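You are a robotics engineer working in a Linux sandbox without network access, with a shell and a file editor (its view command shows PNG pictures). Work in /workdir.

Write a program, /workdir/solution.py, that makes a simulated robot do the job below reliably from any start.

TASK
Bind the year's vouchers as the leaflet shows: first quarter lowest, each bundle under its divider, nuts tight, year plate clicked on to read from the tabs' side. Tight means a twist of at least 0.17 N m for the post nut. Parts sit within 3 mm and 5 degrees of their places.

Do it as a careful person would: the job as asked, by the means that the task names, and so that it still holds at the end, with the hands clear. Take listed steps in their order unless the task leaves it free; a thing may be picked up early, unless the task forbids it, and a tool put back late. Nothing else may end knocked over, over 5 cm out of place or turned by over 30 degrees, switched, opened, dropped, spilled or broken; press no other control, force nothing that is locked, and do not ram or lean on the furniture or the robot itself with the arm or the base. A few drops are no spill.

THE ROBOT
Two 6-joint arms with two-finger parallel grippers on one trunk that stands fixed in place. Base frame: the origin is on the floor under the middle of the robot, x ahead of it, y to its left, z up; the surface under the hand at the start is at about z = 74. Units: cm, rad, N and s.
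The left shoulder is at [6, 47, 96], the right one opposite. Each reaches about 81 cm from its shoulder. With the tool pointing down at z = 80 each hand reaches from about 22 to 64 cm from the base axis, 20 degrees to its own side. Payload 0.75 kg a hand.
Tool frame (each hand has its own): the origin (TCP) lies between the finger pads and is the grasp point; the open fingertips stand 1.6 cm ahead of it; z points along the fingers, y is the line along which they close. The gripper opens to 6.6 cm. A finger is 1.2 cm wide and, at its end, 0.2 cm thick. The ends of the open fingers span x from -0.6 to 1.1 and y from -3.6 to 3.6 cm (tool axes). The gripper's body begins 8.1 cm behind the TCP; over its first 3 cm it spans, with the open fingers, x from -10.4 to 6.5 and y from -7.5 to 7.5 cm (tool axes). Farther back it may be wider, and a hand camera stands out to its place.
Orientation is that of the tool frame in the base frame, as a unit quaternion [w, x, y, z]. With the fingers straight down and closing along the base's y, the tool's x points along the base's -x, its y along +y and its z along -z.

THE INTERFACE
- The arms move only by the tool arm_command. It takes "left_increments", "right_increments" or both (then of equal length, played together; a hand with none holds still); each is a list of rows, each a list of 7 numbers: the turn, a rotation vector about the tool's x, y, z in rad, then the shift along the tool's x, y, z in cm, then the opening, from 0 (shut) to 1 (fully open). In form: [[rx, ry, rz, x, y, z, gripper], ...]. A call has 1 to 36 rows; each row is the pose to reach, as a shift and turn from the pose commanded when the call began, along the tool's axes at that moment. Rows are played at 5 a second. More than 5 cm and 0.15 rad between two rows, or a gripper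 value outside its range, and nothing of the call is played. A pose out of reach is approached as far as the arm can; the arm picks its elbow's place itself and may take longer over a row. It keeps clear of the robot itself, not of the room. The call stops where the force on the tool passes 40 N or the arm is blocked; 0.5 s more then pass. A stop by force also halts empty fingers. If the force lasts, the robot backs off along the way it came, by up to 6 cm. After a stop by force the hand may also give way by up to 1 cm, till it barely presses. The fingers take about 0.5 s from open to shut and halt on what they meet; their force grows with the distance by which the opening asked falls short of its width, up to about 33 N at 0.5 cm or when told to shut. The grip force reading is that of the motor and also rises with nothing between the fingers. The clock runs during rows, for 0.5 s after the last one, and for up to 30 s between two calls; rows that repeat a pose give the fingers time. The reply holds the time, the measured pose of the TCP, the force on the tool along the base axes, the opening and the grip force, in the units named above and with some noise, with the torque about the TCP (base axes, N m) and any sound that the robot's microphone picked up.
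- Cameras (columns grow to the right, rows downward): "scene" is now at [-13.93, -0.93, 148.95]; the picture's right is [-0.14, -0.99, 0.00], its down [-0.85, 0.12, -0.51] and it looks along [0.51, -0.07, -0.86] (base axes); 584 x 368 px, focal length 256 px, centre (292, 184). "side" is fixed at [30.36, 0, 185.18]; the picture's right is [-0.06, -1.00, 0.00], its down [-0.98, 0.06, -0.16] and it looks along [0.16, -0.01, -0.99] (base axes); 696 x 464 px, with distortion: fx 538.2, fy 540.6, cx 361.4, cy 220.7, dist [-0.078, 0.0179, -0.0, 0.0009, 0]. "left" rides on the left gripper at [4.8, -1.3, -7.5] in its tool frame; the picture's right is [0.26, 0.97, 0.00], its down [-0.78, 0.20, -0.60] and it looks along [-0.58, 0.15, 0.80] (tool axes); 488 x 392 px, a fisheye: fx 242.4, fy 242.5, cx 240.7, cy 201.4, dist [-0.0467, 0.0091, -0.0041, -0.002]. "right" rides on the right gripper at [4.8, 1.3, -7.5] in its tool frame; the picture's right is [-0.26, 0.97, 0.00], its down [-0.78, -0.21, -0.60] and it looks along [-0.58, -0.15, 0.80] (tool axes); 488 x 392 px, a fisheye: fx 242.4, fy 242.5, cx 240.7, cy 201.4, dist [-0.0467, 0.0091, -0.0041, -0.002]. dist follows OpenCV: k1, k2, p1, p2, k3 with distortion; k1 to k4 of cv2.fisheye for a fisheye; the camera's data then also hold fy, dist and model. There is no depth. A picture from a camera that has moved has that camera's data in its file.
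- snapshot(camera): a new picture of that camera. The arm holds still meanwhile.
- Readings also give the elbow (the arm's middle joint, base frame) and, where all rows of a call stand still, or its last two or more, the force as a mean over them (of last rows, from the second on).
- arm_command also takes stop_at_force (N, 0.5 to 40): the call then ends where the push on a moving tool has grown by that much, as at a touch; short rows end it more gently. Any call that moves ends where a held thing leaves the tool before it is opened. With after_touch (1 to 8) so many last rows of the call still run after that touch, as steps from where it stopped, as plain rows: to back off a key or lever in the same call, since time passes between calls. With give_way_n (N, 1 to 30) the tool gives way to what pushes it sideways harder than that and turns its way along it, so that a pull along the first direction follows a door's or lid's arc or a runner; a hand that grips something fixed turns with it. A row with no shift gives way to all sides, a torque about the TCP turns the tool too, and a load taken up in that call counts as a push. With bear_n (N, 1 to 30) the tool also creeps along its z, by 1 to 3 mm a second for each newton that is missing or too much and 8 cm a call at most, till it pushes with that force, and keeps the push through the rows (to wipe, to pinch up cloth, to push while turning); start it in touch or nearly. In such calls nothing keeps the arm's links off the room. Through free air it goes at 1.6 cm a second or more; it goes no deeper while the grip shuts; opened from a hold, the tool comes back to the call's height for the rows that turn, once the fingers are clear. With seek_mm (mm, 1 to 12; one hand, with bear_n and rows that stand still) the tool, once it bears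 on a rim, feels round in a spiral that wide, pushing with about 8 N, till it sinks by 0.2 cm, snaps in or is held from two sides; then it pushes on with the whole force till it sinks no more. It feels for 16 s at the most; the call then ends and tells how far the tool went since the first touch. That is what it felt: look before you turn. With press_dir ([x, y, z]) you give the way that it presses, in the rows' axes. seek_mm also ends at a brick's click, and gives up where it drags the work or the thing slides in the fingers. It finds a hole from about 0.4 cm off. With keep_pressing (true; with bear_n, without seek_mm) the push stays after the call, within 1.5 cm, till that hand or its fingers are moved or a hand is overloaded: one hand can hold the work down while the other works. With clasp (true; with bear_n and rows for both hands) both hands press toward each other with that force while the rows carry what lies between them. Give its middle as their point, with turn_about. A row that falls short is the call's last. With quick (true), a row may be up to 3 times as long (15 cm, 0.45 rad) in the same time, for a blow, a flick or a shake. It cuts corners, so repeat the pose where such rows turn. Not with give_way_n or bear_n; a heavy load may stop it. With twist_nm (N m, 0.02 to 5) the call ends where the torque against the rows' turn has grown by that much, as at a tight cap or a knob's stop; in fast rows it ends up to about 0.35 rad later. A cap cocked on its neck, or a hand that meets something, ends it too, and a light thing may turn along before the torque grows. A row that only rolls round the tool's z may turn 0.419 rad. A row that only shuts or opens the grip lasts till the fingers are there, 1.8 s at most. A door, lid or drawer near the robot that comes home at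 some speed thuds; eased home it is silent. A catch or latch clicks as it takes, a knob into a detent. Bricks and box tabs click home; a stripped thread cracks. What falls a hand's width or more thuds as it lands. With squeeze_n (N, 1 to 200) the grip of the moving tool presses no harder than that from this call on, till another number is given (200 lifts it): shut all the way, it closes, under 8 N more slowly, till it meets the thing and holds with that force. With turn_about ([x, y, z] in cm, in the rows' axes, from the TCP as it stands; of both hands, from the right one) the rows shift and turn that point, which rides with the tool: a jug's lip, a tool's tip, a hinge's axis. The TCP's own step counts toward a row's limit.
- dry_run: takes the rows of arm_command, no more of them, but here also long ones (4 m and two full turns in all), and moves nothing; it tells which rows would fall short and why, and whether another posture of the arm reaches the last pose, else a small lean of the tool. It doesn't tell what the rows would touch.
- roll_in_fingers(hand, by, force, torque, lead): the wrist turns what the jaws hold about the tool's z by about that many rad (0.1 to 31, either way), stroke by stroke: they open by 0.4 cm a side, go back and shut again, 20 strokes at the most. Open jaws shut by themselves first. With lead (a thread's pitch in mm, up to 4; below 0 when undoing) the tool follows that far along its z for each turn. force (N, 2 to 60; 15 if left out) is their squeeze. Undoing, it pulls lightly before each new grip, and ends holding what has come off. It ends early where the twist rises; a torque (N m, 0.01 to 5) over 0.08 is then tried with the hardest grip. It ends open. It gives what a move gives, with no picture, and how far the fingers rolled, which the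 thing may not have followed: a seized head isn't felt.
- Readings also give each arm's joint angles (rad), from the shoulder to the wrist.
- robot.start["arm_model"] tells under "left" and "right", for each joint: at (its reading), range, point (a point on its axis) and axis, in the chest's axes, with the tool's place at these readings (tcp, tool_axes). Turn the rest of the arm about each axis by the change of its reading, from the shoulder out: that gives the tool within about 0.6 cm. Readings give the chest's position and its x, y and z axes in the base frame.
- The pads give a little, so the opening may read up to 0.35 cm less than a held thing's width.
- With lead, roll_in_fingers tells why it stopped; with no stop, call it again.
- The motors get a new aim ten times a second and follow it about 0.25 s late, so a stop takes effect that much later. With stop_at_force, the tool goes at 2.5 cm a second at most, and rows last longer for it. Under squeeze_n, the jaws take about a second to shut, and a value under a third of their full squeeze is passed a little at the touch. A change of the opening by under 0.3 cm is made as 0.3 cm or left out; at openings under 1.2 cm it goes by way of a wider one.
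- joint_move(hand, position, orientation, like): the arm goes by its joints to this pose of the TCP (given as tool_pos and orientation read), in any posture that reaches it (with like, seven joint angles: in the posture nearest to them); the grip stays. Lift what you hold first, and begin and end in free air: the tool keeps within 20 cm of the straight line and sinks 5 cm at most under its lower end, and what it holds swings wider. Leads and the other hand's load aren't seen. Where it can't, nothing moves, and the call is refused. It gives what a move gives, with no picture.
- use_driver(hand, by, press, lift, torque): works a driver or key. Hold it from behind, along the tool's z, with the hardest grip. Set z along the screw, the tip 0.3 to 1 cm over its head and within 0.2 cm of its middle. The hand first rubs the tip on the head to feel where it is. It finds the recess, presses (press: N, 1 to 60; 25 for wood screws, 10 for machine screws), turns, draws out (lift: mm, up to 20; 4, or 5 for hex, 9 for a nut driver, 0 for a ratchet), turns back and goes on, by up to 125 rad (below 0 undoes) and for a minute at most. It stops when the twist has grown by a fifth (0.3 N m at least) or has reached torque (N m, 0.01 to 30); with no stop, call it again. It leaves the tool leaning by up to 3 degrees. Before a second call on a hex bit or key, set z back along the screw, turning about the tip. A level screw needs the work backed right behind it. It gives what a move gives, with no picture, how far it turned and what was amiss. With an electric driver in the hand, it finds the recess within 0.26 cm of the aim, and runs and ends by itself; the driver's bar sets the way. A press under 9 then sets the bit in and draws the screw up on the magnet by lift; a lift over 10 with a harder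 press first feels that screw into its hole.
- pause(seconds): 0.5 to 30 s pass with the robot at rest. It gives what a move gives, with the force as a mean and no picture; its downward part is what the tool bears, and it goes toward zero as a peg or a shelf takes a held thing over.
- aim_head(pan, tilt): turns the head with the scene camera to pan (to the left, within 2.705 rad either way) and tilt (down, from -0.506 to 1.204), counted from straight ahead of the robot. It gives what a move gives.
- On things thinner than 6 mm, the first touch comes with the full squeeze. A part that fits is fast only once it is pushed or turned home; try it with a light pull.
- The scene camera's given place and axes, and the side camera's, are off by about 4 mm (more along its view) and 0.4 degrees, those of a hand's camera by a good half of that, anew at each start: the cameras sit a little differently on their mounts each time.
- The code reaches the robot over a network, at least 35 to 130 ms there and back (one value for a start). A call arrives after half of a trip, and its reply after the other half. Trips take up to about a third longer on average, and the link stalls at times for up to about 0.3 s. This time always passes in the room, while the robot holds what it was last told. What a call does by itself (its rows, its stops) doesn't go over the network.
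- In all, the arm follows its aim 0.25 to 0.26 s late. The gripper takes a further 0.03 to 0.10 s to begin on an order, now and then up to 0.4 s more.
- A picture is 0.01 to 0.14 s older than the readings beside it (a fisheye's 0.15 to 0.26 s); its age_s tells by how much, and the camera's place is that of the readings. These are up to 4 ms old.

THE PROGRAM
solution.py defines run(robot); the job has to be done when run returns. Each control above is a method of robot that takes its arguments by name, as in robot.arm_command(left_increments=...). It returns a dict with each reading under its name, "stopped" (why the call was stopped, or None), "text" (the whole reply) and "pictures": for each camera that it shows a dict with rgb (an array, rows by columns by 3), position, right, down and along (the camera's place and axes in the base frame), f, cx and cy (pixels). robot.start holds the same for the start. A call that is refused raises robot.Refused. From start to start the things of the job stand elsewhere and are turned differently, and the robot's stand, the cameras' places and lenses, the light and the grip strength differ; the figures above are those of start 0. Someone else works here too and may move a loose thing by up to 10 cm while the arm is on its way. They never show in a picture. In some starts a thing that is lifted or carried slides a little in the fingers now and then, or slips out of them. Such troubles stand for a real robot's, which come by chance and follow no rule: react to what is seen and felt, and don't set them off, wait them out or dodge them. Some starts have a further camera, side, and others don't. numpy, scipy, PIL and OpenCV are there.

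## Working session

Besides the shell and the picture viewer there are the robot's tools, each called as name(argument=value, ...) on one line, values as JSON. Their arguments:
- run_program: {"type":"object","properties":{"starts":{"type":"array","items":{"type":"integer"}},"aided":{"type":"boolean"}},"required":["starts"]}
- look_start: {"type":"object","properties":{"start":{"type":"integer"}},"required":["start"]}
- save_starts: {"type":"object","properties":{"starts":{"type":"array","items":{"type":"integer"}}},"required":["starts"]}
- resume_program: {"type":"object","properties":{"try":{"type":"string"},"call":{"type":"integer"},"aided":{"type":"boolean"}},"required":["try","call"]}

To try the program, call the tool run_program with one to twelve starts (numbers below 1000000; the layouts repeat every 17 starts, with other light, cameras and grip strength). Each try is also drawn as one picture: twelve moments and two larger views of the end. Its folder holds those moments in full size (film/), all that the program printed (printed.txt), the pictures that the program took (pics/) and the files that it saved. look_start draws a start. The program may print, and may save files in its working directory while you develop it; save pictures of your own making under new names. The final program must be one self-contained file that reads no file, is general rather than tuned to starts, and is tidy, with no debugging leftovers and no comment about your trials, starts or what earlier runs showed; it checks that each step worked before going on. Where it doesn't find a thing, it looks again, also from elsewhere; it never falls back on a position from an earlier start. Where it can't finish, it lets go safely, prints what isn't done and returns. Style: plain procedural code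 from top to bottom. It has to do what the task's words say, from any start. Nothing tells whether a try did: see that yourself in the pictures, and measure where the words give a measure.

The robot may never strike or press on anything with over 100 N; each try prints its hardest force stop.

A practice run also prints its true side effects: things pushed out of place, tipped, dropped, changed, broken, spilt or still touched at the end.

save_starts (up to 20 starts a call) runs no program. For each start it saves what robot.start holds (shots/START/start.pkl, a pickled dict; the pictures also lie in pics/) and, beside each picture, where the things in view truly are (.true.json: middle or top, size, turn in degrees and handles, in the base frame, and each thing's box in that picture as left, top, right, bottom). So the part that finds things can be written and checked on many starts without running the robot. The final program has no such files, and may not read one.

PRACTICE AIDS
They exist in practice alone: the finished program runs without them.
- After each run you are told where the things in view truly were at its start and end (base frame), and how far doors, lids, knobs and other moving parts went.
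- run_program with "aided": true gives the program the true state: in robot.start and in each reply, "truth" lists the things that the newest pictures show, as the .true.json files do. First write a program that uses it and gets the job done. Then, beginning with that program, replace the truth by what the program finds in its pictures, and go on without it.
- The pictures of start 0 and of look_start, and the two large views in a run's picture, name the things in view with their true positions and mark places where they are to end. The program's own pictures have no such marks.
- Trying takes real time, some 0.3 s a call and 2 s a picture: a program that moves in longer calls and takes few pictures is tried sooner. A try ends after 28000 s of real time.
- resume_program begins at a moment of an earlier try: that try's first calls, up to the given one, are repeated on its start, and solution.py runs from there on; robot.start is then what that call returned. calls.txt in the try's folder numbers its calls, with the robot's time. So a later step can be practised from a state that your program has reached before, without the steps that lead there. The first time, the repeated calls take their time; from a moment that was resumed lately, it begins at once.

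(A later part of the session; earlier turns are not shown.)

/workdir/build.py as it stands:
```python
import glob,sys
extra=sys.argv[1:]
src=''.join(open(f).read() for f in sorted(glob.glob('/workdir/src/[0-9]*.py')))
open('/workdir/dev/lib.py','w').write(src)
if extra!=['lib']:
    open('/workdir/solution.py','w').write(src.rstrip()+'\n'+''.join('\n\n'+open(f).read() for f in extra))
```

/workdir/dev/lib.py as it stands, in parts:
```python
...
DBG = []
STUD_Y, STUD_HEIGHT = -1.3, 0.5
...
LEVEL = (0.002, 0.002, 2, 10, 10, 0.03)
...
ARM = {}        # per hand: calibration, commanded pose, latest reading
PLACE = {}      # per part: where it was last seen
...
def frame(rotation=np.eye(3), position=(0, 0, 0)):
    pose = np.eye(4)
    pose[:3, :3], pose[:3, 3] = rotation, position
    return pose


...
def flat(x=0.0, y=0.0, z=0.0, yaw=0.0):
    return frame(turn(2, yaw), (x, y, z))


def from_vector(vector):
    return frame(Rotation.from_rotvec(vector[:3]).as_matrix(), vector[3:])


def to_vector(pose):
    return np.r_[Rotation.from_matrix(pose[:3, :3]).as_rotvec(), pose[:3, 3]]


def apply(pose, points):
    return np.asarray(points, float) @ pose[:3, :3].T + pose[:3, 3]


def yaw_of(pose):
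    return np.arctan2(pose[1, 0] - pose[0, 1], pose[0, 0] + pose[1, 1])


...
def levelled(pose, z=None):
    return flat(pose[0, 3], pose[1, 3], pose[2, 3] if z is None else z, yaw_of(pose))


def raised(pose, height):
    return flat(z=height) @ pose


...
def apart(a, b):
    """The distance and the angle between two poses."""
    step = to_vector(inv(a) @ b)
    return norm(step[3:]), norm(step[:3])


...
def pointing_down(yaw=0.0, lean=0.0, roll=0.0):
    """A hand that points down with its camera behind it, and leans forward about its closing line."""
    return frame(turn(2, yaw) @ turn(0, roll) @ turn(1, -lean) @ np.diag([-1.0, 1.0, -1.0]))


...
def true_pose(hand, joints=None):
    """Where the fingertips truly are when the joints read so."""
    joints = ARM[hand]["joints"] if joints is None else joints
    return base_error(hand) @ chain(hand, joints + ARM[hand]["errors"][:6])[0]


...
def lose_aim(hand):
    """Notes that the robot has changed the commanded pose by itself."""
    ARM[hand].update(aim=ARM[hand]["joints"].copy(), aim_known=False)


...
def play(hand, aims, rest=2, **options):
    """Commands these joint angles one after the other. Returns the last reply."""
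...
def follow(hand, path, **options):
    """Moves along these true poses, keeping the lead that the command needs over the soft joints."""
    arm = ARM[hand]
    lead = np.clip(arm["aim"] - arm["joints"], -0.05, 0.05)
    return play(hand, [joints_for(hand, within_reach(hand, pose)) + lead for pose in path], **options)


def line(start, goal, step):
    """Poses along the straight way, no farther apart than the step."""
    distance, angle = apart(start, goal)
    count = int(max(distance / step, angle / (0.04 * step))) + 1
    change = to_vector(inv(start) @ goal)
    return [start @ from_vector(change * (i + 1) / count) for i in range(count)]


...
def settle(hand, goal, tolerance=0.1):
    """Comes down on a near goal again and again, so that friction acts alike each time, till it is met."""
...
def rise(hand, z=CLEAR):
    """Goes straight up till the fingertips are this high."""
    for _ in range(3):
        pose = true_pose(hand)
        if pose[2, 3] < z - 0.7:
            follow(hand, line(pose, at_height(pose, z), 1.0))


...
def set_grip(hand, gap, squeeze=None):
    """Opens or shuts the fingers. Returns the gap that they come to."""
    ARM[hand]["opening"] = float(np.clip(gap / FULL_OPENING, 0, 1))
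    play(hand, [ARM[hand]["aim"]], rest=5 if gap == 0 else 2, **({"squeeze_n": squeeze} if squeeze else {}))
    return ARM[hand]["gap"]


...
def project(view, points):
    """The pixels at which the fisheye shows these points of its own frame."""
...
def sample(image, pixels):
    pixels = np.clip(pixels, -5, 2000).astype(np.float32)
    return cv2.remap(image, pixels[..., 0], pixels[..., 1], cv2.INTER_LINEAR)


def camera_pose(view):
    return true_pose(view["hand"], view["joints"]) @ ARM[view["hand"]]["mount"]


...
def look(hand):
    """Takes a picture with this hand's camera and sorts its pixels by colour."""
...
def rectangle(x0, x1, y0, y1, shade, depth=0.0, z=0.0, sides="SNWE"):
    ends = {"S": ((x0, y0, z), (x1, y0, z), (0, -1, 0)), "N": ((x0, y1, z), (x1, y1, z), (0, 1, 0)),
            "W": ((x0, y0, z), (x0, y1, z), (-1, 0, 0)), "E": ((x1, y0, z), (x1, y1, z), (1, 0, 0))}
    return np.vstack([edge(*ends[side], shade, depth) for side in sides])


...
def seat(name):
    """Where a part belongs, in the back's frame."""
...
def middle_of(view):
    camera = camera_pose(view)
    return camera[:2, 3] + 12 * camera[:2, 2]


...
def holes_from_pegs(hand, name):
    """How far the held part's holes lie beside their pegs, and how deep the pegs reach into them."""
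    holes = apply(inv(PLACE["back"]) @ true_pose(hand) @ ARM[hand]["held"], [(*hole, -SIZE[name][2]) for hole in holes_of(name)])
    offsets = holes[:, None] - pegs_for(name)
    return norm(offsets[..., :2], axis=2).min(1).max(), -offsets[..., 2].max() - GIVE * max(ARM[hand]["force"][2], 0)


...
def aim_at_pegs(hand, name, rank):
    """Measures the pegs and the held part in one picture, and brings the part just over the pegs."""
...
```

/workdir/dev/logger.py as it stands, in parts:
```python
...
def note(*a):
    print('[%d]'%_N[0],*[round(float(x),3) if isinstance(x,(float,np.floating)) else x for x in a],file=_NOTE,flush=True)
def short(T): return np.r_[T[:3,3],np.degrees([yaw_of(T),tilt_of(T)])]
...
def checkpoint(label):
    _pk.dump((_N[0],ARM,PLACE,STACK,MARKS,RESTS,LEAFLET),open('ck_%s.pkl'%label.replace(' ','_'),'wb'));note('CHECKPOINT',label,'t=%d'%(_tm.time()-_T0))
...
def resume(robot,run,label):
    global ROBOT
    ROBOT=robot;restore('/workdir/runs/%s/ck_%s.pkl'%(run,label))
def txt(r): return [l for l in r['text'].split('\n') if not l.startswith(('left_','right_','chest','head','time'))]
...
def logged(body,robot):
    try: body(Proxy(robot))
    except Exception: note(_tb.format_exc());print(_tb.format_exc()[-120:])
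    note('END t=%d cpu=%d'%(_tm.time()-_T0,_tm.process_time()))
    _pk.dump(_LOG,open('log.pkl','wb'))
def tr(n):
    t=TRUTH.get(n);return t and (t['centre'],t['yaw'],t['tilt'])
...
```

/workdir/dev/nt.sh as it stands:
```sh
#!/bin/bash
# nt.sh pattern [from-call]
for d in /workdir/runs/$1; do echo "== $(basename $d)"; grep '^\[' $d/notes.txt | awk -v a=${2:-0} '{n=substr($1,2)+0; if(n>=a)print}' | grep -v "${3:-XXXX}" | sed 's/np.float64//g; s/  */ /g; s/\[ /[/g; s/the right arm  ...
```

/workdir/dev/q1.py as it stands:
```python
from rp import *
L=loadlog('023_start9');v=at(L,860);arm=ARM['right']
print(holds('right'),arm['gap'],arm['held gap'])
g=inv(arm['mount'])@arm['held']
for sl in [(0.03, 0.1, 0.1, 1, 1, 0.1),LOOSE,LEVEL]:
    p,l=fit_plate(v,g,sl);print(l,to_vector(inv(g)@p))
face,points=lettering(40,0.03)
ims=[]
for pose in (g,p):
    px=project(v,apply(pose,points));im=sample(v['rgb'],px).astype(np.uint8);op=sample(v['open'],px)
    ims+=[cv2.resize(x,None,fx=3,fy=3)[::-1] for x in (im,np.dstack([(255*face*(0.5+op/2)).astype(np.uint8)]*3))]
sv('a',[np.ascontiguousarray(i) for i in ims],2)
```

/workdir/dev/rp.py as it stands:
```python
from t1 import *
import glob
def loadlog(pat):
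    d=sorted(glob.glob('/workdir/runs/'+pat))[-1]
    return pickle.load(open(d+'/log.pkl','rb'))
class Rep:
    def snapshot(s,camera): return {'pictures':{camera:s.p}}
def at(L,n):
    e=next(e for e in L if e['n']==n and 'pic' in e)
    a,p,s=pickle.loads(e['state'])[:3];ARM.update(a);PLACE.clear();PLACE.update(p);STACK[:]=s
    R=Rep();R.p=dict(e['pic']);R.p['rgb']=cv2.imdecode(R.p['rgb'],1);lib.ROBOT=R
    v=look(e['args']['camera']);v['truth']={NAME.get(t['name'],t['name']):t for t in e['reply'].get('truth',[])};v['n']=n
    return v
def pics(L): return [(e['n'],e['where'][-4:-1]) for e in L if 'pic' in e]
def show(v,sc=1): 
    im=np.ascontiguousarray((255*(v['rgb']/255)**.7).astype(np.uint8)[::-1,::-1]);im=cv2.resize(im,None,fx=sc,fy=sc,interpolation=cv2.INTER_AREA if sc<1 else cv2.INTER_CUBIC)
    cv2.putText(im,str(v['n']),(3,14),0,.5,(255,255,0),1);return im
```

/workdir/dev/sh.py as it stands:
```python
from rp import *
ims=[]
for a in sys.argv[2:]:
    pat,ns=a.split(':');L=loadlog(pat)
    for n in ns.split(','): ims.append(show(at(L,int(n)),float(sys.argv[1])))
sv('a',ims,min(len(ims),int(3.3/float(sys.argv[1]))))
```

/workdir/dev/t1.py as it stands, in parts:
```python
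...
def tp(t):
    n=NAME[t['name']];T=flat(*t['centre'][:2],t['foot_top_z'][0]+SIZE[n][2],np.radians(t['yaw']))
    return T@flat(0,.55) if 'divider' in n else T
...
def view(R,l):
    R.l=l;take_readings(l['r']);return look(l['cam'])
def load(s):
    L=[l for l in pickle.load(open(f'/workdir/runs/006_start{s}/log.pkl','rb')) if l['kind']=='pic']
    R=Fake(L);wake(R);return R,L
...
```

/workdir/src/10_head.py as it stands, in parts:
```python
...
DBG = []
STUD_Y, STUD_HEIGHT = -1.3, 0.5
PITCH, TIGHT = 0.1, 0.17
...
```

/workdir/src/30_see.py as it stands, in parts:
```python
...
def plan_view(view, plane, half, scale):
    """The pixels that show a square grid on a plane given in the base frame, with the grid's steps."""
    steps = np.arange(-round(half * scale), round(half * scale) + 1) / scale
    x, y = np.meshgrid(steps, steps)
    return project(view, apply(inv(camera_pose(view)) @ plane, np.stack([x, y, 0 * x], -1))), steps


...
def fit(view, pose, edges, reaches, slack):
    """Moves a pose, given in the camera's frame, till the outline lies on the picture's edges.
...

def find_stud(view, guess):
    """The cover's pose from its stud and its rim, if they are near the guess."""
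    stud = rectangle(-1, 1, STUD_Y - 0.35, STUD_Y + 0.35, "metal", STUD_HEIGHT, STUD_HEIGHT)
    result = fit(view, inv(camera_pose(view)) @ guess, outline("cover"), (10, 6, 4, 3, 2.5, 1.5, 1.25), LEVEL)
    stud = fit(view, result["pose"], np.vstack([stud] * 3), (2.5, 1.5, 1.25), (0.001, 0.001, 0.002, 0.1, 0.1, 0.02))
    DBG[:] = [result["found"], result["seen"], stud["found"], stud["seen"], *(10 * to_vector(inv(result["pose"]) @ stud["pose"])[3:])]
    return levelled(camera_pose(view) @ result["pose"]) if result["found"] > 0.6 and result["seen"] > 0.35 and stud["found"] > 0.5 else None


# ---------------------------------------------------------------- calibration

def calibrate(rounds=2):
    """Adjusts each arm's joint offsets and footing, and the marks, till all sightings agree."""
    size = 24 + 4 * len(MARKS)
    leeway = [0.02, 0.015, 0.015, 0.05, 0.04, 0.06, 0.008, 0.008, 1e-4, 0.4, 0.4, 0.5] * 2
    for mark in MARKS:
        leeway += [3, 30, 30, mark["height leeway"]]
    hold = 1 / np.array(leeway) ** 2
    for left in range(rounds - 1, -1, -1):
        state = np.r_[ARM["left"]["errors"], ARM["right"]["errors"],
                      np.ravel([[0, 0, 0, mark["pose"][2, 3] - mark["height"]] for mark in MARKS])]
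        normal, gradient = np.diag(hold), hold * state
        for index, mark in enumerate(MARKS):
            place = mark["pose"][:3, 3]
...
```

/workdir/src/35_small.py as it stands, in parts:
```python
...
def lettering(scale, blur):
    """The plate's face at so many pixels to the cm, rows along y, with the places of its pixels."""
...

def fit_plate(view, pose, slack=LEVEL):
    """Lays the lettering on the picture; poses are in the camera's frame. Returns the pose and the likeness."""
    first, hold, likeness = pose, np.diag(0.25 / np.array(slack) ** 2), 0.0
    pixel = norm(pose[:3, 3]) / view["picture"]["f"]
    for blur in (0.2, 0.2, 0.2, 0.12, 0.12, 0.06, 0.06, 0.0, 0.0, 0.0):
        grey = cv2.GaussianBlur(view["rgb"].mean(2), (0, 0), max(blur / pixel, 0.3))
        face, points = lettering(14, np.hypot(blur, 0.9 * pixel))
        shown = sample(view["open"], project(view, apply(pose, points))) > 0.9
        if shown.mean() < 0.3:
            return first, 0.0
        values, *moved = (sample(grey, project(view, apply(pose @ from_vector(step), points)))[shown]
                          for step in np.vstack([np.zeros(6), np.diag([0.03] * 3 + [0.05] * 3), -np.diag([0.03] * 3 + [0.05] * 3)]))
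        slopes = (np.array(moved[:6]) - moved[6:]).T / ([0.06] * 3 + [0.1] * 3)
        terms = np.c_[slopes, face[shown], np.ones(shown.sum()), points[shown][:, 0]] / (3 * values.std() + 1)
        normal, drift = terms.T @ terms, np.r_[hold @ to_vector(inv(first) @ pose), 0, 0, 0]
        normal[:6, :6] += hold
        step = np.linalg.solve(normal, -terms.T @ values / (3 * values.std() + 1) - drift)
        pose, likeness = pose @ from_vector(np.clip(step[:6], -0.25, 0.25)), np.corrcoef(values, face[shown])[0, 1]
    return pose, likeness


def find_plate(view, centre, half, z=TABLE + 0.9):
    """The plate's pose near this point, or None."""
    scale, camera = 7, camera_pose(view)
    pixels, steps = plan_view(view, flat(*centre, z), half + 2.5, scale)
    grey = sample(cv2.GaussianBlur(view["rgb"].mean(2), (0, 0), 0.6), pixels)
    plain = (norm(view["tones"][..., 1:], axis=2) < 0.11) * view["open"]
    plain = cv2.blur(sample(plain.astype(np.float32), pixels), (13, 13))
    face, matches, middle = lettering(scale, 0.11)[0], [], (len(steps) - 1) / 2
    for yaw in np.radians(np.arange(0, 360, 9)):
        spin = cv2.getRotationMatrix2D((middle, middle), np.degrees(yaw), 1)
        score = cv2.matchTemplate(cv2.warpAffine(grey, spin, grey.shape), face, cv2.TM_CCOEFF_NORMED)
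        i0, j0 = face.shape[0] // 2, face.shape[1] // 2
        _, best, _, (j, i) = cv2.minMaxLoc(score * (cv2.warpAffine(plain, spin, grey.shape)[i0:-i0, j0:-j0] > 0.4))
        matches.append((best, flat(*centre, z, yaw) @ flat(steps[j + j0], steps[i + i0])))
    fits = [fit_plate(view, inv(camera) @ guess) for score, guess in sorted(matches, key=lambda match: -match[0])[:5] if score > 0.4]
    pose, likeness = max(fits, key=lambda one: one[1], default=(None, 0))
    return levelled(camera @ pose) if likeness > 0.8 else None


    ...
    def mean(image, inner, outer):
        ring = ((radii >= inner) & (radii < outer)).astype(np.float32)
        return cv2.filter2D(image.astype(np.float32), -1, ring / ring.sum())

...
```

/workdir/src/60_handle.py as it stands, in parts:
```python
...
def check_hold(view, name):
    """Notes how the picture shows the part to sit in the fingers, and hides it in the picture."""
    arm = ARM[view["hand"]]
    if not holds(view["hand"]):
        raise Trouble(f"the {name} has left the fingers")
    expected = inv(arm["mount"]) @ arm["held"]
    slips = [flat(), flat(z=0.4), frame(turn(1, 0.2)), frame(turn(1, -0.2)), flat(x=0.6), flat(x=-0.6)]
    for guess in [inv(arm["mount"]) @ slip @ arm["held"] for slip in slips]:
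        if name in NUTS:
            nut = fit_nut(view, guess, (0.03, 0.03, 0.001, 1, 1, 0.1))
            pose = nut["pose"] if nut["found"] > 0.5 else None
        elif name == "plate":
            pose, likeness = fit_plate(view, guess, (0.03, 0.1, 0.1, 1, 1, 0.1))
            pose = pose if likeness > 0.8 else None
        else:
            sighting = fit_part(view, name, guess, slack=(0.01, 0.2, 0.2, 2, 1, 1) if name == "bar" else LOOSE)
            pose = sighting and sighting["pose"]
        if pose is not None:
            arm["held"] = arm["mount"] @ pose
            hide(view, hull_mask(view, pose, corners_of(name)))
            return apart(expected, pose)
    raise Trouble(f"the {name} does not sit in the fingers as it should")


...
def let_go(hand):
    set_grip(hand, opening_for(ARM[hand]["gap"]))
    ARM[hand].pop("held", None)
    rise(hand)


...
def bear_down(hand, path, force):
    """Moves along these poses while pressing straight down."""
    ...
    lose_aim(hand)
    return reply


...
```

View /workdir/pics/a.png

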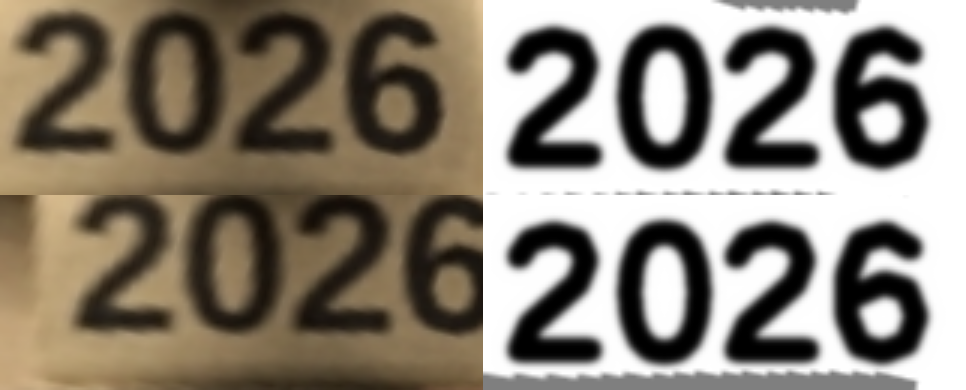

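```bash
cd /workdir; python3 - <<'E'
import re
s=open('src/35_small.py').read()
a=s.index('def fit_plate');b=s.index('def find_plate')
s=s[:a]+'''def fit_plate(view, pose, slack=LEVEL):
    """Lays the lettering on the picture; poses are in the camera's frame. Returns the pose and the likeness."""
    grey, pixel = cv2.GaussianBlur(view["rgb"].mean(2), (0, 0), 0.5), norm(pose[:3, 3]) / view["picture"]["f"]
    face, points = lettering(14, np.hypot(0.03, pixel))
    x, y = np.meshgrid(*(np.arange(-(size // 2) - 12, size // 2 + 13) / 14 for size in face.shape[::-1]))
    score = cv2.matchTemplate(sample(grey, project(view, apply(pose, np.dstack([x, y, 0 * x])))), face, cv2.TM_CCOEFF_NORMED)
    pose = first = pose @ flat(*(np.array(cv2.minMaxLoc(score)[3]) - 12) / 14)
    hold, likeness = np.diag(0.25 / np.array(slack) ** 2), 0.0
    for _ in range(10):
        shown = sample(view["open"], project(view, apply(pose, points))) > 0.9
        if shown.mean() < 0.3:
            return first, 0.0
        values, *moved = (sample(grey, project(view, apply(pose @ from_vector(step), points)))[shown]
                          for step in np.vstack([np.zeros(6), np.diag([0.03] * 3 + [0.05] * 3), -np.diag([0.03] * 3 + [0.05] * 3)]))
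        slopes = (np.array(moved[:6]) - moved[6:]).T / ([0.06] * 3 + [0.1] * 3) * face[shown].std() / (values.std() + 1)
        terms = np.c_[slopes, values, np.ones(shown.sum()), points[shown][:, 0] * values]
        normal, drift = terms.T @ terms, np.r_[hold @ to_vector(inv(first) @ pose), 0, 0, 0]
        normal[:6, :6] += hold
        step = np.linalg.lstsq(normal, terms.T @ face[shown] - drift, rcond=None)[0]
        pose, likeness = pose @ from_vector(np.clip(step[:6], -0.15, 0.15)), np.corrcoef(values, face[shown])[0, 1]
    return pose, likeness


'''+s[b:]
open('src/35_small.py','w').write(s)
E
python3 build.py lib; cd dev; python3 q1.py; cat > q2.py <<'E'
from rp import *
import glob
for d in sorted(glob.glob('/workdir/runs/01[3-9]*/log.pkl')+glob.glob('/workdir/runs/02*/log.pkl')):
    L=pickle.load(open(d,'rb'));out=[]
    for e in L:
        if 'pic' not in e: continue
        t=[t for t in e['reply'].get('truth',[]) if t['name']=='year plate']
        if not t or not any(w in e['where'] for w in ('survey','confirm_place','locate')): continue
        v=at(L,e['n']);T=tp(t[0])
        if 'survey' in e['where']:
            later=[x for x in L if 'pic' in x and 'survey' not in x['where']]
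            if not later: continue
            ARM.update(pickle.loads(later[0]['state'])[0])
        dist=norm(T[:2,3]-middle_of(v))
        if dist>18: continue
        p=find_plate(v,middle_of(v),18)
        out.append('%d:d%d:%s'%(e['n'],dist,'-' if p is None else '%.1f/%d/%.2f'%(apart(p,T)[0],57*apart(p,T)[1],fit_plate(v,inv(camera_pose(v))@p)[1])))
    if out: print(d[14:26],*out)
E
python3 q2.py
```

```text
True 1.94 1.94
0.8890851775235695 [ 0.    0.01 -0.   -0.07  0.13 -0.05]
0.8884640347870602 [ 0.    0.02  0.   -0.1   0.13 -0.08]
0.8892056794853056 [ 0.    0.   -0.   -0.04  0.12  0.  ]Traceback (most recent call last):
  File "/workdir/dev/q2.py", line 9, in <module>
    v=at(L,e['n']);T=tp(t[0])
  File "/workdir/dev/rp.py", line 12, in at
    v=look(e['args']['camera']);v['truth']={NAME.get(t['name'],t['name']):t for t in e['reply'].get('truth',[])};v['n']=n
  File "/workdir/dev/lib.py", line 435, in look
    arm = ARM[hand]
          ~~~^^^^^^
KeyError: 'scene'
```

```bash
cd /workdir/dev; sed -i "s/if 'pic' not in e: continue/if 'pic' not in e or e['args']['camera']=='scene': continue/" q2.py; python3 q2.py; cat >> q1.py <<'E'
print(to_vector(arm['held']),to_vector(arm['mount']@p))
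X,Y=np.meshgrid(np.arange(-3,3,.0125),np.arange(-1.6,1.6,.0125));ims=[]
for n in (860,)+tuple(n for n,w in pics(L) if 839<n<857):
    v=at(L,n)
    pose=p if n==860 else inv(camera_pose(v))@find_plate(v,middle_of(v),18)
    im=np.ascontiguousarray(sample(v['rgb'],project(v,apply(pose,np.dstack([X,Y,0*X])))).astype(np.uint8)[::-1])
    cv2.rectangle(im,(64,48),(416,208),(0,255,0),1);ims.append(im)
sv('a',ims,3)
E
python3 q1.py
```

```text
013_start16/ 27:d7:0.6/0/0.97 29:d15:-
013_start2/l 27:d4:0.3/0/0.97
013_start9/l 25:d8:0.3/0/0.94
014_start16/ 27:d7:0.6/0/0.97 29:d15:-
014_start2/l 27:d4:0.3/0/0.97
014_start9/l 25:d8:0.3/0/0.95 282:d10:0.4/0/0.98 284:d10:-
021_start9/l 742:d13:- 764:d3:0.3/0/0.97
022_start9/l 672:d15:- 674:d16:- 696:d15:- 698:d16:-
023_start9/l 844:d2:0.3/0/0.98 846:d2:0.3/0/0.98
True 1.94 1.94
0.8890851775235695 [ 0.    0.01 -0.   -0.07  0.13 -0.05]
0.8884640347870602 [ 0.    0.02  0.   -0.1   0.13 -0.08]
0.8892056794853056 [ 0.    0.   -0.   -0.04  0.12  0.  ]
[-3.13  0.    0.23  0.22  0.08 -0.6 ] [-3.13 -0.    0.23  0.18 -0.04 -0.6 ]
```

View /workdir/pics/a.png

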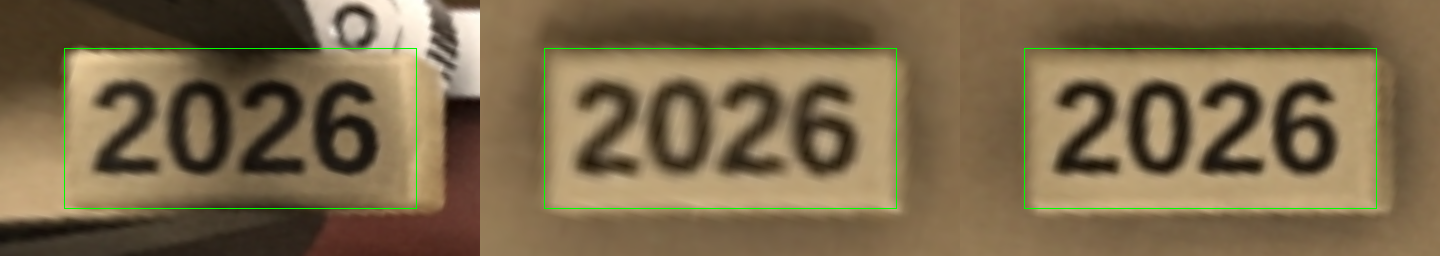

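```bash
cd /workdir; sed -i 's/pose = pose if likeness > 0.8 else None/pose = pose if likeness > 0.65 else None/' src/60_handle.py
cat > dev/exp13.py <<'E'
def body(robot):
    resume(robot,'023_start9','plateheld');hand='right';name='plate'
    aim_at_pegs(hand, name, 0)
    checkpoint('platehover')
    set_grip(hand, 0, 200)
    for step in (0.5, 0.3):
        follow(hand, line(true_pose(hand), raised(true_pose(hand), -step), 0.2))
        note('in', check_hold(look(hand), name), ARM[hand]['force'], holes_from_pegs(hand, name), tr('plate'), tr('cover'))
        if ARM[hand]['force'][2] > 6:
            break
    for force in (8, 16, 24, 30):
        reply = bear_down(hand, [true_pose(hand)] * 8, force)
        note('press', force, txt(reply), ARM[hand]['force'], check_hold(look(hand), name), holes_from_pegs(hand, name), tr('plate'))
        if 'click' in reply['text']:
            break
    let_go(hand)
    look(hand);note(tr('plate'), tr('cover'))
def run(robot): logged(body,robot)
E
python3 build.py dev/logger.py dev/exp13.py
```

```text
(no output)
```

resume_program(try="023_start9", call=857, aided=true)

```text
start 9: the program ran to its end; ended at 1754 s after 11 calls; force stops 0; side effects: ledger year is still touched; picture: runs/024_start9/film.png
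truly, at the start (base frame, cm): binder back middle [42.2, -10.1, 78.1], turned 169.0 degrees; red voucher bundle middle [45.6, -44.3, 74.5], turned -3.0 degrees; first quarter divider middle [45.5, 14.0, 75.3], turned 168.0 degrees; yellow voucher bundle middle [59.9, -18.0, 74.7], turned 1.0 degrees; second quarter divider middle [64.6, 7.4, 75.3], turned -179.0 degrees; green voucher bundle middle [62.4, -45.6, 74.5], turned -165.0 degrees; third quarter divider middle [43.4, 4.0, 75.3], turned 168.0 degrees; blue voucher bundle middle [42.5, -32.2, 74.6], turned -1.0 degrees; fourth quarter divider middle [47.7, 24.0, 75.3], turned 168.0 degrees; binder cover middle [64.4, 16.8, 75.6], turned -179.0 degrees; clamp bar middle [64.3, 24.0, 75.4], turned -179.0 degrees; post nut middle [77.1, -45.7, 74.6], turned 158.0 degrees; post nut middle [57.0, -26.0, 74.6], turned -161.0 degrees; year plate middle [66.6, -55.8, 74.4], turned -160.0 degrees; long card rest middle [45.4, 13.5, 74.6], turned -102.0 degrees; short card rest middle [64.5, 13.8, 74.6], turned -89.0 degrees
truly, at the end (base frame, cm): binder back middle [28.4, -0.8, 78.1], turned 80.0 degrees; red voucher bundle middle [28.4, -0.8, 75.0], turned 80.0 degrees; first quarter divider middle [28.9, -0.9, 75.7], turned 80.0 degrees; yellow voucher bundle middle [28.4, -0.9, 76.4], turned 80.0 degrees; second quarter divider middle [28.9, -1.0, 77.2], turned 80.0 degrees; green voucher bundle middle [28.3, -0.9, 77.8], turned 80.0 degrees; third quarter divider middle [28.8, -1.0, 78.4], turned 80.0 degrees; blue voucher bundle middle [28.3, -0.9, 79.2], turned 80.0 degrees; fourth quarter divider middle [28.9, -0.9, 79.9], turned 80.0 degrees; binder cover middle [28.4, -0.8, 80.5], turned 80.0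 degrees; clamp bar middle [26.6, -0.5, 80.6], turned 80.0 degrees; post nut middle [27.2, 2.9, 81.5], turned -22.0 degrees; post nut middle [26.0, -4.0, 81.5], turned 74.0 degrees; year plate middle [33.1, -5.8, 88.3], turned 80.0 degrees; long card rest middle [45.4, 13.5, 74.6], turned -102.0 degrees; short card rest middle [64.8, 13.7, 74.6], turned -89.0 degrees
se Trouble(f"the place for the {name} can't be made out")
<run_path>.Trouble: the place for the plate can't be made out
```

```bash
cd /workdir; dev/nt.sh '024_start9'; cd dev; python3 -c "
from rp import *
print(pics(loadlog('024_start9')))"; python3 sh.py 0.8 024_start9:$(python3 -c "
from rp import *
print(','.join(str(n) for n,w in pics(loadlog('024_start9'))))")
```

```text
== 024_start9
[860] pegs plate 0 [0.53 0.48 0.24 0.95 -0. -0.14 -0.02] None
[863] pegs plate 1 [0.31 0.22 0. 0. -0. 0. -0. ] None
[866] pegs plate 2 [0.51 0.57 0. 0. -0. 0. 0. ] None
[868] pegs plate 3 [0.57 0.7 0.18 1. 0. 1.19 0.02] None
[868] Traceback (most recent call last):
[868] END t=243 cpu=1
[(860, ['logged', 'body', 'aim_at_pegs']), (863, ['logged', 'body', 'aim_at_pegs']), (866, ['logged', 'body', 'aim_at_pegs']), (868, ['logged', 'body', 'aim_at_pegs'])]
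```

View /workdir/pics/a.png

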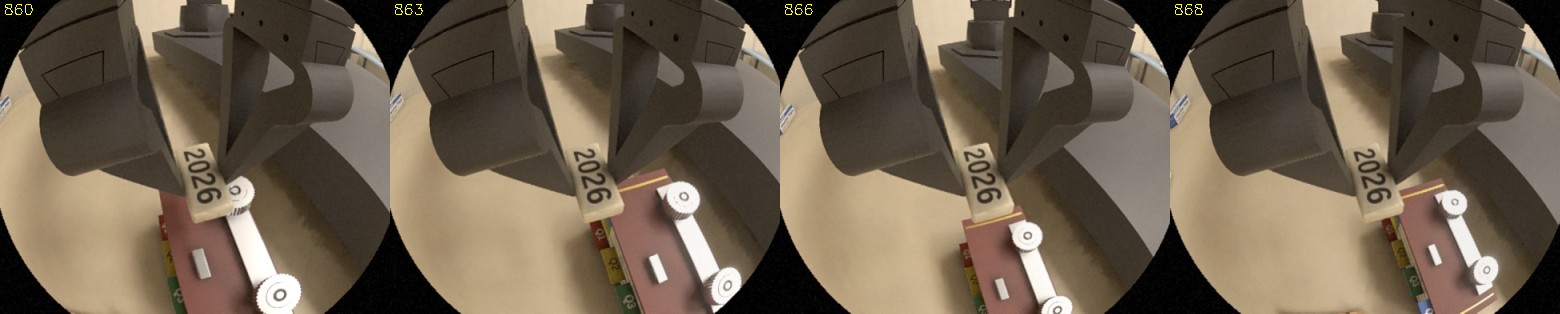

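```bash
cd /workdir; python3 - <<'E'
s=open('src/30_see.py').read()
a=s.index('def find_stud');b=s.index('# ---------------------------------------------------------------- calibration')
s=s[:a]+'''def find_stud(view, guess):
    """The cover's pose from its stud, a grey block on the red, if that is within 2 cm of the guess."""
    camera, top, scale = camera_pose(view), guess @ flat(0, STUD_Y, STUD_HEIGHT), 20
    eye, matches = apply(inv(top), camera[:3, 3]), []
    corners = np.array([(x, y) for x in (-1, 1) for y in (-0.35, 0.35)])
    corners = np.vstack([corners, eye[:2] + (corners - eye[:2]) * eye[2] / (eye[2] + STUD_HEIGHT)])
    hull = cv2.convexHull(np.round(16 * scale * (corners + (1.9, 1.1))).astype(np.int32))
    pattern = cv2.fillConvexPoly(np.zeros((45, 77), np.uint8), hull, 255, cv2.LINE_AA, 4).astype(np.float32)
    for yaw in np.arange(-0.24, 0.25, 0.04):
        pixels, steps = plan_view(view, top @ flat(yaw=yaw), 3.5, scale)
        grey = -np.clip(sample(view["tones"][..., 1], pixels), 0.05, 0.3)
        _, best, _, (j, i) = cv2.minMaxLoc(cv2.matchTemplate(grey, pattern, cv2.TM_CCOEFF_NORMED))
        matches.append((best - 0.2 * abs(yaw), top @ flat(yaw=yaw) @ flat(steps[j + 38], steps[i + 22])))
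    score, top = max(matches, key=lambda match: match[0])
    edges = np.vstack([rectangle(-1, 1, -0.35, 0.35, "metal", STUD_HEIGHT)] * 3)
    result = fit(view, inv(camera) @ top, edges, (2, 1.5, 1.25), (0.001, 0.001, 0.02, 0.1, 0.1, 0.005))
    DBG[:] = [score, result["found"], result["seen"], *(10 * to_vector(inv(top) @ camera @ result["pose"])[3:5])]
    if score < 0.7 or result["found"] < 0.4 or result["seen"] < 0.6:
        return None
    return levelled(camera @ result["pose"] @ flat(0, -STUD_Y, -STUD_HEIGHT))


'''+s[b:]
open('src/30_see.py','w').write(s)
E
python3 build.py lib; cd dev; cat > q3.py <<'E'
from rp import *
X,Y=np.meshgrid(np.arange(-2.5,2.5,.02),np.arange(-1.6,1.6,.02));ims=[]
for run,ns in (('024_start9',(860,863,866,868)),('023_start9',None),('014_start9',(498,))):
  L=loadlog(run)
  for n in ns or [n for n,w in pics(L) if n<839][::3]:
    v=at(L,n);g=PLACE['back']@seat('cover');c=find_stud(v,g)
    print(n,np.array(DBG),None if c is None else (to_vector(inv(g)@c)[2:]*[57,10,10,10],short(c) if 0 else np.degrees(yaw_of(c)).round(1)))
    pose=inv(camera_pose(v))@(g if c is None else c)@flat(0,STUD_Y,STUD_HEIGHT)
    im=np.ascontiguousarray(sample(v['rgb'],project(v,apply(pose,np.dstack([X,Y,0*X])))).astype(np.uint8)[::-1])
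    cv2.rectangle(im,(75,62),(175,97),(0,255,0),1);ims.append(im)
sv('a',ims,6)
E
python3 q3.py
```

```text
860 [ 0.94  0.68  1.    0.4  -0.5 ] (array([-0.36,  4.98,  0.49, -0.  ]), np.float64(79.5))
863 [ 0.52  0.27  1.   -1.01  0.33] None
866 [ 0.57  0.23  1.   -0.   -0.45] None
868 [ 0.5   0.5   1.   -0.95 -0.33] None
798 [ 0.9   0.5   1.   -0.79 -0.76] (array([-2.47, -2.19,  0.83, -0.  ]), np.float64(81.6))
808 [ 0.93  0.5   1.   -0.31 -0.04] (array([-0.27, -0.75,  0.46, -0.  ]), np.float64(81.1))
814 [ 0.43  0.71  0.95  0.09 -0.07] None
830 [ 0.91  0.64  1.   -0.07 -0.29] (array([-0.28,  0.5 , -0.29, -0.  ]), np.float64(79.8))
836 [ 0.36  0.    0.   -0.   -0.  ] None
498 [0.86 0.64 1.   1.4  0.34] (array([-0.49, -0.99,  0.34, -0.01]), np.float64(90.8))
```

View /workdir/pics/a.png

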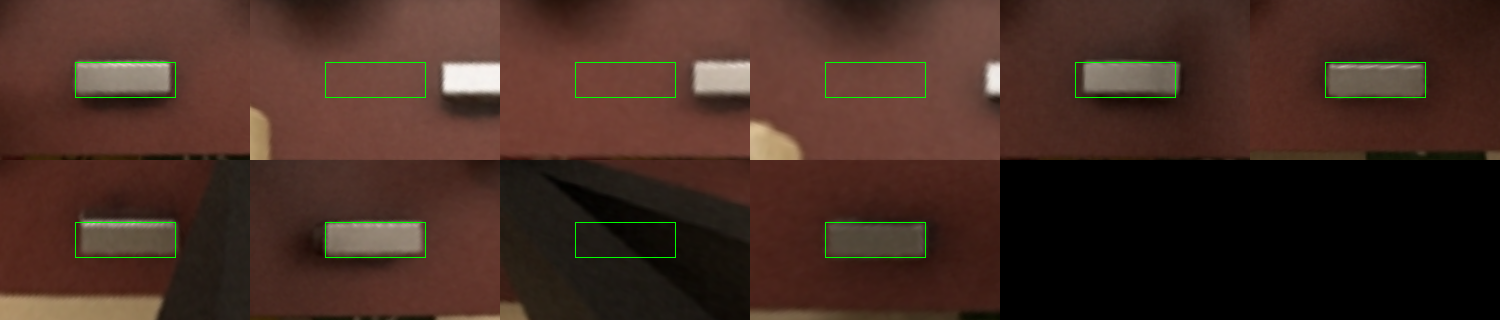

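```bash
cd /workdir; python3 - <<'E'
s=open('src/30_see.py').read()
s=s.replace("for x in (-1, 1) for y in (-0.35, 0.35)])","for x in (-STUD[0], STUD[0]) for y in (-STUD[1], STUD[1])])")
s=s.replace('rectangle(-1, 1, -0.35, 0.35, "metal", STUD_HEIGHT)','rectangle(-STUD[0], STUD[0], -STUD[1], STUD[1], "metal", STUD_HEIGHT)')
s=s.replace("top @ flat(yaw=yaw), 3.5, scale)","top @ flat(yaw=yaw), 5.5, scale)").replace("within 2 cm of the guess","within 3 cm of the guess")
open('src/30_see.py','w').write(s)
s=open('src/10_head.py').read()
s=s.replace("STUD_Y, STUD_HEIGHT = -1.3, 0.5","STUD, STUD_Y, STUD_HEIGHT = (0.95, 0.31), -1.3, 0.5")
open('src/10_head.py','w').write(s)
E
python3 build.py lib; cd dev; sed -i 's/(75,62),(175,97)/(77,64),(172,95)/' q3.py; python3 q3.py; cd ..; python3 build.py dev/logger.py dev/exp13.py
```

```text
860 [ 0.93  0.8   1.   -0.21 -0.07] (array([ 0.01,  3.79,  0.93, -0.  ]), np.float64(79.9))
863 [ 0.83  1.    1.    0.48 -0.71] (array([ 0.05, 22.97,  0.29, -0.01]), np.float64(80.1))
866 [0.92 1.   1.   0.15 0.05] (array([-0.06, 23.16,  0.55, -0.  ]), np.float64(80.0))
868 [ 0.85  0.65  1.    0.64 -0.82] (array([ 0.08, 31.62,  0.18, -0.  ]), np.float64(80.1))
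798 [ 0.92  0.5   1.   -0.22 -0.35] (array([-2.34, -1.64,  1.23, -0.  ]), np.float64(81.7))
808 [ 0.99  0.6   1.   -0.01 -0.07] (array([ 0.32, -0.58, -0.07,  0.  ]), np.float64(81.7))
814 [0.52 0.35 1.   0.22 0.58] None
830 [ 0.91  0.95  1.   -0.39  0.04] (array([0.37, 0.03, 0.04, 0.  ]), np.float64(80.5))
836 [ 0.4   0.45  1.   -0.48 -0.22] None
498 [ 0.92  0.7   1.    1.04 -0.1 ] (array([-0.  , -0.96, -0.1 , -0.  ]), np.float64(91.3))
```

resume_program(try="023_start9", call=857, aided=true)

```text
start 9: the program ran to its end; ended at 1785 s after 29 calls; force stops 0; side effects: none; picture: runs/025_start9/film.png
truly, at the start (base frame, cm): binder back middle [42.2, -10.1, 78.1], turned 169.0 degrees; red voucher bundle middle [45.6, -44.3, 74.5], turned -3.0 degrees; first quarter divider middle [45.5, 14.0, 75.3], turned 168.0 degrees; yellow voucher bundle middle [59.9, -18.0, 74.7], turned 1.0 degrees; second quarter divider middle [64.6, 7.4, 75.3], turned -179.0 degrees; green voucher bundle middle [62.4, -45.6, 74.5], turned -165.0 degrees; third quarter divider middle [43.4, 4.0, 75.3], turned 168.0 degrees; blue voucher bundle middle [42.5, -32.2, 74.6], turned -1.0 degrees; fourth quarter divider middle [47.7, 24.0, 75.3], turned 168.0 degrees; binder cover middle [64.4, 16.8, 75.6], turned -179.0 degrees; clamp bar middle [64.3, 24.0, 75.4], turned -179.0 degrees; post nut middle [77.1, -45.7, 74.6], turned 158.0 degrees; post nut middle [57.0, -26.0, 74.6], turned -161.0 degrees; year plate middle [66.6, -55.8, 74.4], turned -160.0 degrees; long card rest middle [45.4, 13.5, 74.6], turned -102.0 degrees; short card rest middle [64.5, 13.8, 74.6], turned -89.0 degrees
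truly, at the end (base frame, cm): binder back middle [28.4, -0.7, 78.1], turned 80.0 degrees; red voucher bundle middle [28.4, -0.7, 75.0], turned 80.0 degrees; first quarter divider middle [29.0, -0.8, 75.7], turned 80.0 degrees; yellow voucher bundle middle [28.4, -0.8, 76.4], turned 80.0 degrees; second quarter divider middle [28.9, -0.9, 77.2], turned 80.0 degrees; green voucher bundle middle [28.3, -0.8, 77.8], turned 80.0 degrees; third quarter divider middle [28.9, -0.9, 78.4], turned 80.0 degrees; blue voucher bundle middle [28.3, -0.8, 79.2], turned 80.0 degrees; fourth quarter divider middle [28.9, -0.8, 79.9], turned 80.0 degrees; binder cover middle [28.5, -0.7, 80.5], turned 80.0 degrees; clamp bar middle [26.7, -0.4, 80.6], turned 80.0 degrees; post nut middle [27.2, 3.0, 81.5], turned -22.0 degrees; post nut middle [26.0, -3.9, 81.5], turned 75.0 degrees; year plate middle [29.7, -0.9, 81.0], turned 81.0 degrees; long card rest middle [45.4, 13.5, 74.6], turned -102.0 degrees; short card rest middle [64.8, 13.7, 74.6], turned -89.0 degrees
```

```bash
cd /workdir; cat runs/025_start9/notes.txt | cut -c1-500
```

```text
[860] pegs plate 0 [ 0.93  0.8   1.   -0.21 -0.06] [ 0.05  3.78  0.94 -0.  ]
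[868] hover 0.015 0.004 0.068
[868] CHECKPOINT platehover t=23
[871] in (np.float64(0.015324075132383867), np.float64(0.002948471927231819)) [-0.2  0.9  1. ] (np.float64(0.056239834769407825), np.float64(-0.07166173285284458)) ([29.8, -1.0, 81.5], 80.0, 0) ([28.4, -0.8, 80.5], 80.0, 0)
[873] in (np.float64(0.006282251223543534), np.float64(0.0006853636452462965)) [0.4 2.8 7.5] (np.float64(0.10080462564910125), np.float64(-0.0793867516727026)) ([29.8, -1.0, 81.3], 80.0, 0) ([28.4, -0.8, 80.5], 80.0, 0)
[875] press 8 ["right joints allow a turn about the tool's z of: [0.175, -5.76]"] [1.1 2.8 9.4] (np.float64(0.003367273016286568), np.float64(0.0017559804215380303)) (np.float64(0.1085713755187872), np.float64(-0.1268219686791729)) ([29.8, -1.0, 81.3], 80.0, 0)
[877] press 16 ["right joints allow a turn about the tool's z of: [0.175, -5.76]"] [-2.2 -3.9 17.5] (np.float64(0.002703589700371813), np.float64(0.009301983868056966)) (np.float64(0.12769714493056375), np.float64(-0.35715771102662475)) ([29.8, -1.0, 81.3], 80.0, 0)
[879] press 24 ["right joints allow a turn about the tool's z of: [0.175, -5.76]"] [-5.4 -9.6 25. ] (np.float64(0.04098181544676092), np.float64(0.023201182055931798)) (np.float64(0.1639953024137838), np.float64(-0.5880787410754529)) ([29.8, -0.9, 81.3], 80.0, 1)
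[881] press 30 ["right joints allow a turn about the tool's z of: [0.175, -5.76]"] [-5.8 -8.7 28.7] (np.float64(0.4430466488704967), np.float64(0.11899240680229732)) (np.float64(0.07242172715691046), np.float64(-0.5241602571584674)) ([29.8, -0.9, 81.2], 81.0, 4)
[886] ([29.7, -0.9, 81.0], 81.0, 0) ([28.5, -0.7, 80.5], 80.0, 0)
[886] END t=115 cpu=1
```

```bash
cd /workdir/dev; python3 lg.py 025_start9 880 886 x | cut -c1-220; cd ..; cat > dev/exp14.py <<'E'
def body(robot):
    resume(robot,'025_start9','platehover');hand='right';name='plate'
    set_grip(hand, 0, 200)
    follow(hand, line(true_pose(hand), raised(true_pose(hand), -0.5), 0.2))
    for k in range(2):
        down = true_pose(hand)[:3, :3].T @ (0, 0, -1)
        reply=play(hand,[ARM[hand]['aim']],rest=4,bear_n=18,seek_mm=4,press_dir=down.tolist());lose_aim(hand)
        note('seek', txt(reply), reply['stopped'], ARM[hand]['force'], check_hold(look(hand), name), holes_from_pegs(hand, name), tr('plate'), tr('cover'))
        if tr('plate')[0][2]<81.15: break
    checkpoint('seeked')
    let_go(hand)
    look(hand);note(tr('plate'), tr('cover'))
    set_grip(hand,0,10)
    spot=PLACE['back']@seat('plate')
    goal=flat(*spot[:3,3],yaw_of(true_pose(hand)@pointing_down()))@pointing_down()@flat(x=-0.4)
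    follow(hand,line(true_pose(hand),raised(goal,3),1.5));settle(hand,raised(goal,0.7),0.15)
    for force in (10,20,30):
        reply = bear_down(hand, [true_pose(hand)] * 10, force)
        look(hand)
        note('press', force, txt(reply), ARM[hand]['force'], to_vector(inv(goal)@true_pose(hand))[3:], tr('plate'))
    rise(hand);set_grip(hand,6.6);look(hand);note(tr('plate'), tr('cover'))
def run(robot): logged(body,robot)
E
python3 build.py dev/logger.py dev/exp14.py
```

```text
880 r arm_comm body/bear_down/follow 10 [-0. -0.  0.  0.] {'bear_n': 30} t1778/93 [30.01 -0.9  82.08] F [-5.8 -8.7 28.7] Tz 0.09 gap 1.94 32.7 
     []
882 r arm_comm body/let_go/set_grip 3 [-0.   -0.   -0.    0.57]  t1779/104 [30.68 -1.   82.08] F [-0.2 -6.  30.6] Tz 0.11 gap 3.74 0.2 
     []
883 r arm_comm let_go/rise/follow 8 [-0.64  0.01 -5.44  0.57]  t1782/113 [29.84 -1.82 83.09] F [ 1.2  1.2 -1.9] Tz 0.01 gap 3.74 0.0 
     []
884 r arm_comm let_go/rise/follow 7 [-0.86 -0.17 -3.33  0.57]  t1784/114 [29.73 -1.86 86.58] F [ 1.1  2.9 -2.4] Tz -0.02 gap 3.74 0.2 
     []
885 r arm_comm let_go/rise/follow 3 [-0.16 -0.06  0.08  0.57]  t1785/115 [29.63 -1.96 87.04] F [ 0.2  0.7 -1.6] Tz 0.02 gap 3.74 0.0 
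     []
```

resume_program(try="025_start9", call=868, aided=true)

```text
start 9: the program ran to its end; ended at 1819 s after 25 calls; force stops 0; side effects: none; picture: runs/026_start9/film.png
truly, at the start (base frame, cm): binder back middle [42.2, -10.1, 78.1], turned 169.0 degrees; red voucher bundle middle [45.6, -44.3, 74.5], turned -3.0 degrees; first quarter divider middle [45.5, 14.0, 75.3], turned 168.0 degrees; yellow voucher bundle middle [59.9, -18.0, 74.7], turned 1.0 degrees; second quarter divider middle [64.6, 7.4, 75.3], turned -179.0 degrees; green voucher bundle middle [62.4, -45.6, 74.5], turned -165.0 degrees; third quarter divider middle [43.4, 4.0, 75.3], turned 168.0 degrees; blue voucher bundle middle [42.5, -32.2, 74.6], turned -1.0 degrees; fourth quarter divider middle [47.7, 24.0, 75.3], turned 168.0 degrees; binder cover middle [64.4, 16.8, 75.6], turned -179.0 degrees; clamp bar middle [64.3, 24.0, 75.4], turned -179.0 degrees; post nut middle [77.1, -45.7, 74.6], turned 158.0 degrees; post nut middle [57.0, -26.0, 74.6], turned -161.0 degrees; year plate middle [66.6, -55.8, 74.4], turned -160.0 degrees; long card rest middle [45.4, 13.5, 74.6], turned -102.0 degrees; short card rest middle [64.5, 13.8, 74.6], turned -89.0 degrees
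truly, at the end (base frame, cm): binder back middle [28.4, -0.8, 78.1], turned 80.0 degrees; red voucher bundle middle [28.4, -0.8, 75.0], turned 80.0 degrees; first quarter divider middle [29.0, -0.9, 75.7], turned 80.0 degrees; yellow voucher bundle middle [28.4, -0.8, 76.4], turned 80.0 degrees; second quarter divider middle [28.9, -0.9, 77.2], turned 80.0 degrees; green voucher bundle middle [28.3, -0.8, 77.8], turned 80.0 degrees; third quarter divider middle [28.9, -0.9, 78.4], turned 80.0 degrees; blue voucher bundle middle [28.3, -0.8, 79.2], turned 80.0 degrees; fourth quarter divider middle [28.9, -0.8, 79.9], turned 80.0 degrees; binder cover middle [28.4, -0.8, 80.5], turned 80.0 degrees; clamp bar middle [26.7, -0.4, 80.6], turned 80.0 degrees; post nut middle [27.2, 3.0, 81.5], turned -22.0 degrees; post nut middle [26.0, -3.9, 81.5], turned 75.0 degrees; year plate middle [29.7, -1.0, 80.9], turned 80.0 degrees; long card rest middle [45.4, 13.5, 74.6], turned -102.0 degrees; short card rest middle [64.8, 13.7, 74.6], turned -89.0 degrees
```

```bash
cd /workdir; cat runs/026_start9/notes.txt | sed 's/np.float64//g' | cut -c1-700
```

```text
[872] seek ["right joints allow a turn about the tool's z of: [0.175, -5.76]", 'the right tool went since the first touch: [-0.14, -0.03, -0.31]'] None [-3.  -7.7  5.6] ((0.02087460461796612), (0.013569128366541726)) ((0.07791005610700376), (0.24465703564865054)) ([29.6, -1.0, 81.0], 80.0, 1) ([28.4, -0.9, 80.5], 80.0, 0)
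[872] CHECKPOINT seeked t=121
[876] ([29.6, -1.1, 81.0], 79.0, 0) ([28.4, -0.9, 80.5], 80.0, 0)
[884] press 10 ["right joints allow a turn about the tool's z of: [0.175, -5.76]"] [-1.6 -1.   8.1] [ 0.19  0.2  -0.16] ([29.7, -1.0, 81.0], 80.0, 0)
[886] press 20 ["right joints allow a turn about the tool's z of: [0.175, -5.76]", 'heard: snap'] [-4.3 -7.6 20.1] [ 0.2   0.19 -0.05] ([29.7, -1.0, 80.9], 80.0, 0)
[888] press 30 ["right joints allow a turn about the tool's z of: [0.175, -5.76]"] [ -7.6 -13.1  31.5] [ 0.32  0.24 -0.07] ([29.7, -1.0, 80.9], 80.0, 0)
[893] ([29.7, -1.0, 80.9], 80.0, 0) ([28.4, -0.8, 80.5], 80.0, 0)
[893] END t=203 cpu=1
```

```bash
cd /workdir; nproc; dev/nt.sh '014_start2' 0 'pegs\|hover\| in \|down\|seated' | tail -25; dev/nt.sh '014_start16' 0 'pegs\|hover\| in \|down\|seated' | tail -12; cd dev; python3 - <<'E'
from rp import *
L=loadlog('026_start9')
e=[e for e in L if e['n']==885][0];print([k for k in e['reply'] if not k.startswith(('left','right'))], e['reply'].get('heard'))
E
```

```text
2
== 014_start2
[35] [(78.0), (4.0)] []
[35] CHECKPOINT survey t=77
[48] take left back lean 0.00 off -0.4 True 5.97 [42.84 7.87 74.48 45.94 0. ]
[57] CHECKPOINT binder t=119
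[69] take right red bundle lean 0.00 off -0.4 True 5.63 [39.83 -32.67 75.14 -158.99 0. ]
[71] posts red bundle 0 [0.78 0.76 0.89 0.99] [0.01 1.22 -0.37 -0.08]
[94] ([27.1, -1.6, 75.0], 89.0, 0) ([27.1, -1.5, 78.1], 90.0, 0)
[94] CHECKPOINT red bundle t=179
[109] take left red divider lean 0.00 off -0.4 True 5.64 [41.75 35.78 75.4 178.41 0. ]
[111] posts red divider 0 [0.75 0.75 0.93 1. ] [0.37 -1.06 -0.09 -0.24]
[121] Traceback (most recent call last):
[121] END t=232 cpu=17
[140] RECOVER the red bundle can't be taken
[145] locate red bundle [27.73 -49.3 75.06 -86.57 0. ]
[145] RECOVER the red bundle can't be taken
[150] locate red bundle [27.72 -49.29 75.07 -86.55 0. ]
[150] RECOVER the red bundle can't be taken
[155] locate red bundle [27.71 -49.3 75.06 -86.62 0. ]
[155] RECOVER the red bundle can't be taken
[160] locate red bundle [27.73 -49.31 75.05 -86.62 0. ]
[160] RECOVER the red bundle can't be taken
[165] locate red bundle [27.74 -49.31 75.06 -86.54 0. ]
[165] Traceback (most recent call last):
[165] END t=269 cpu=24
['stopped', 'text', 'time', 'chest position', 'chest axes', 'head pan, tilt', 'heard', 'truth'] snap
```

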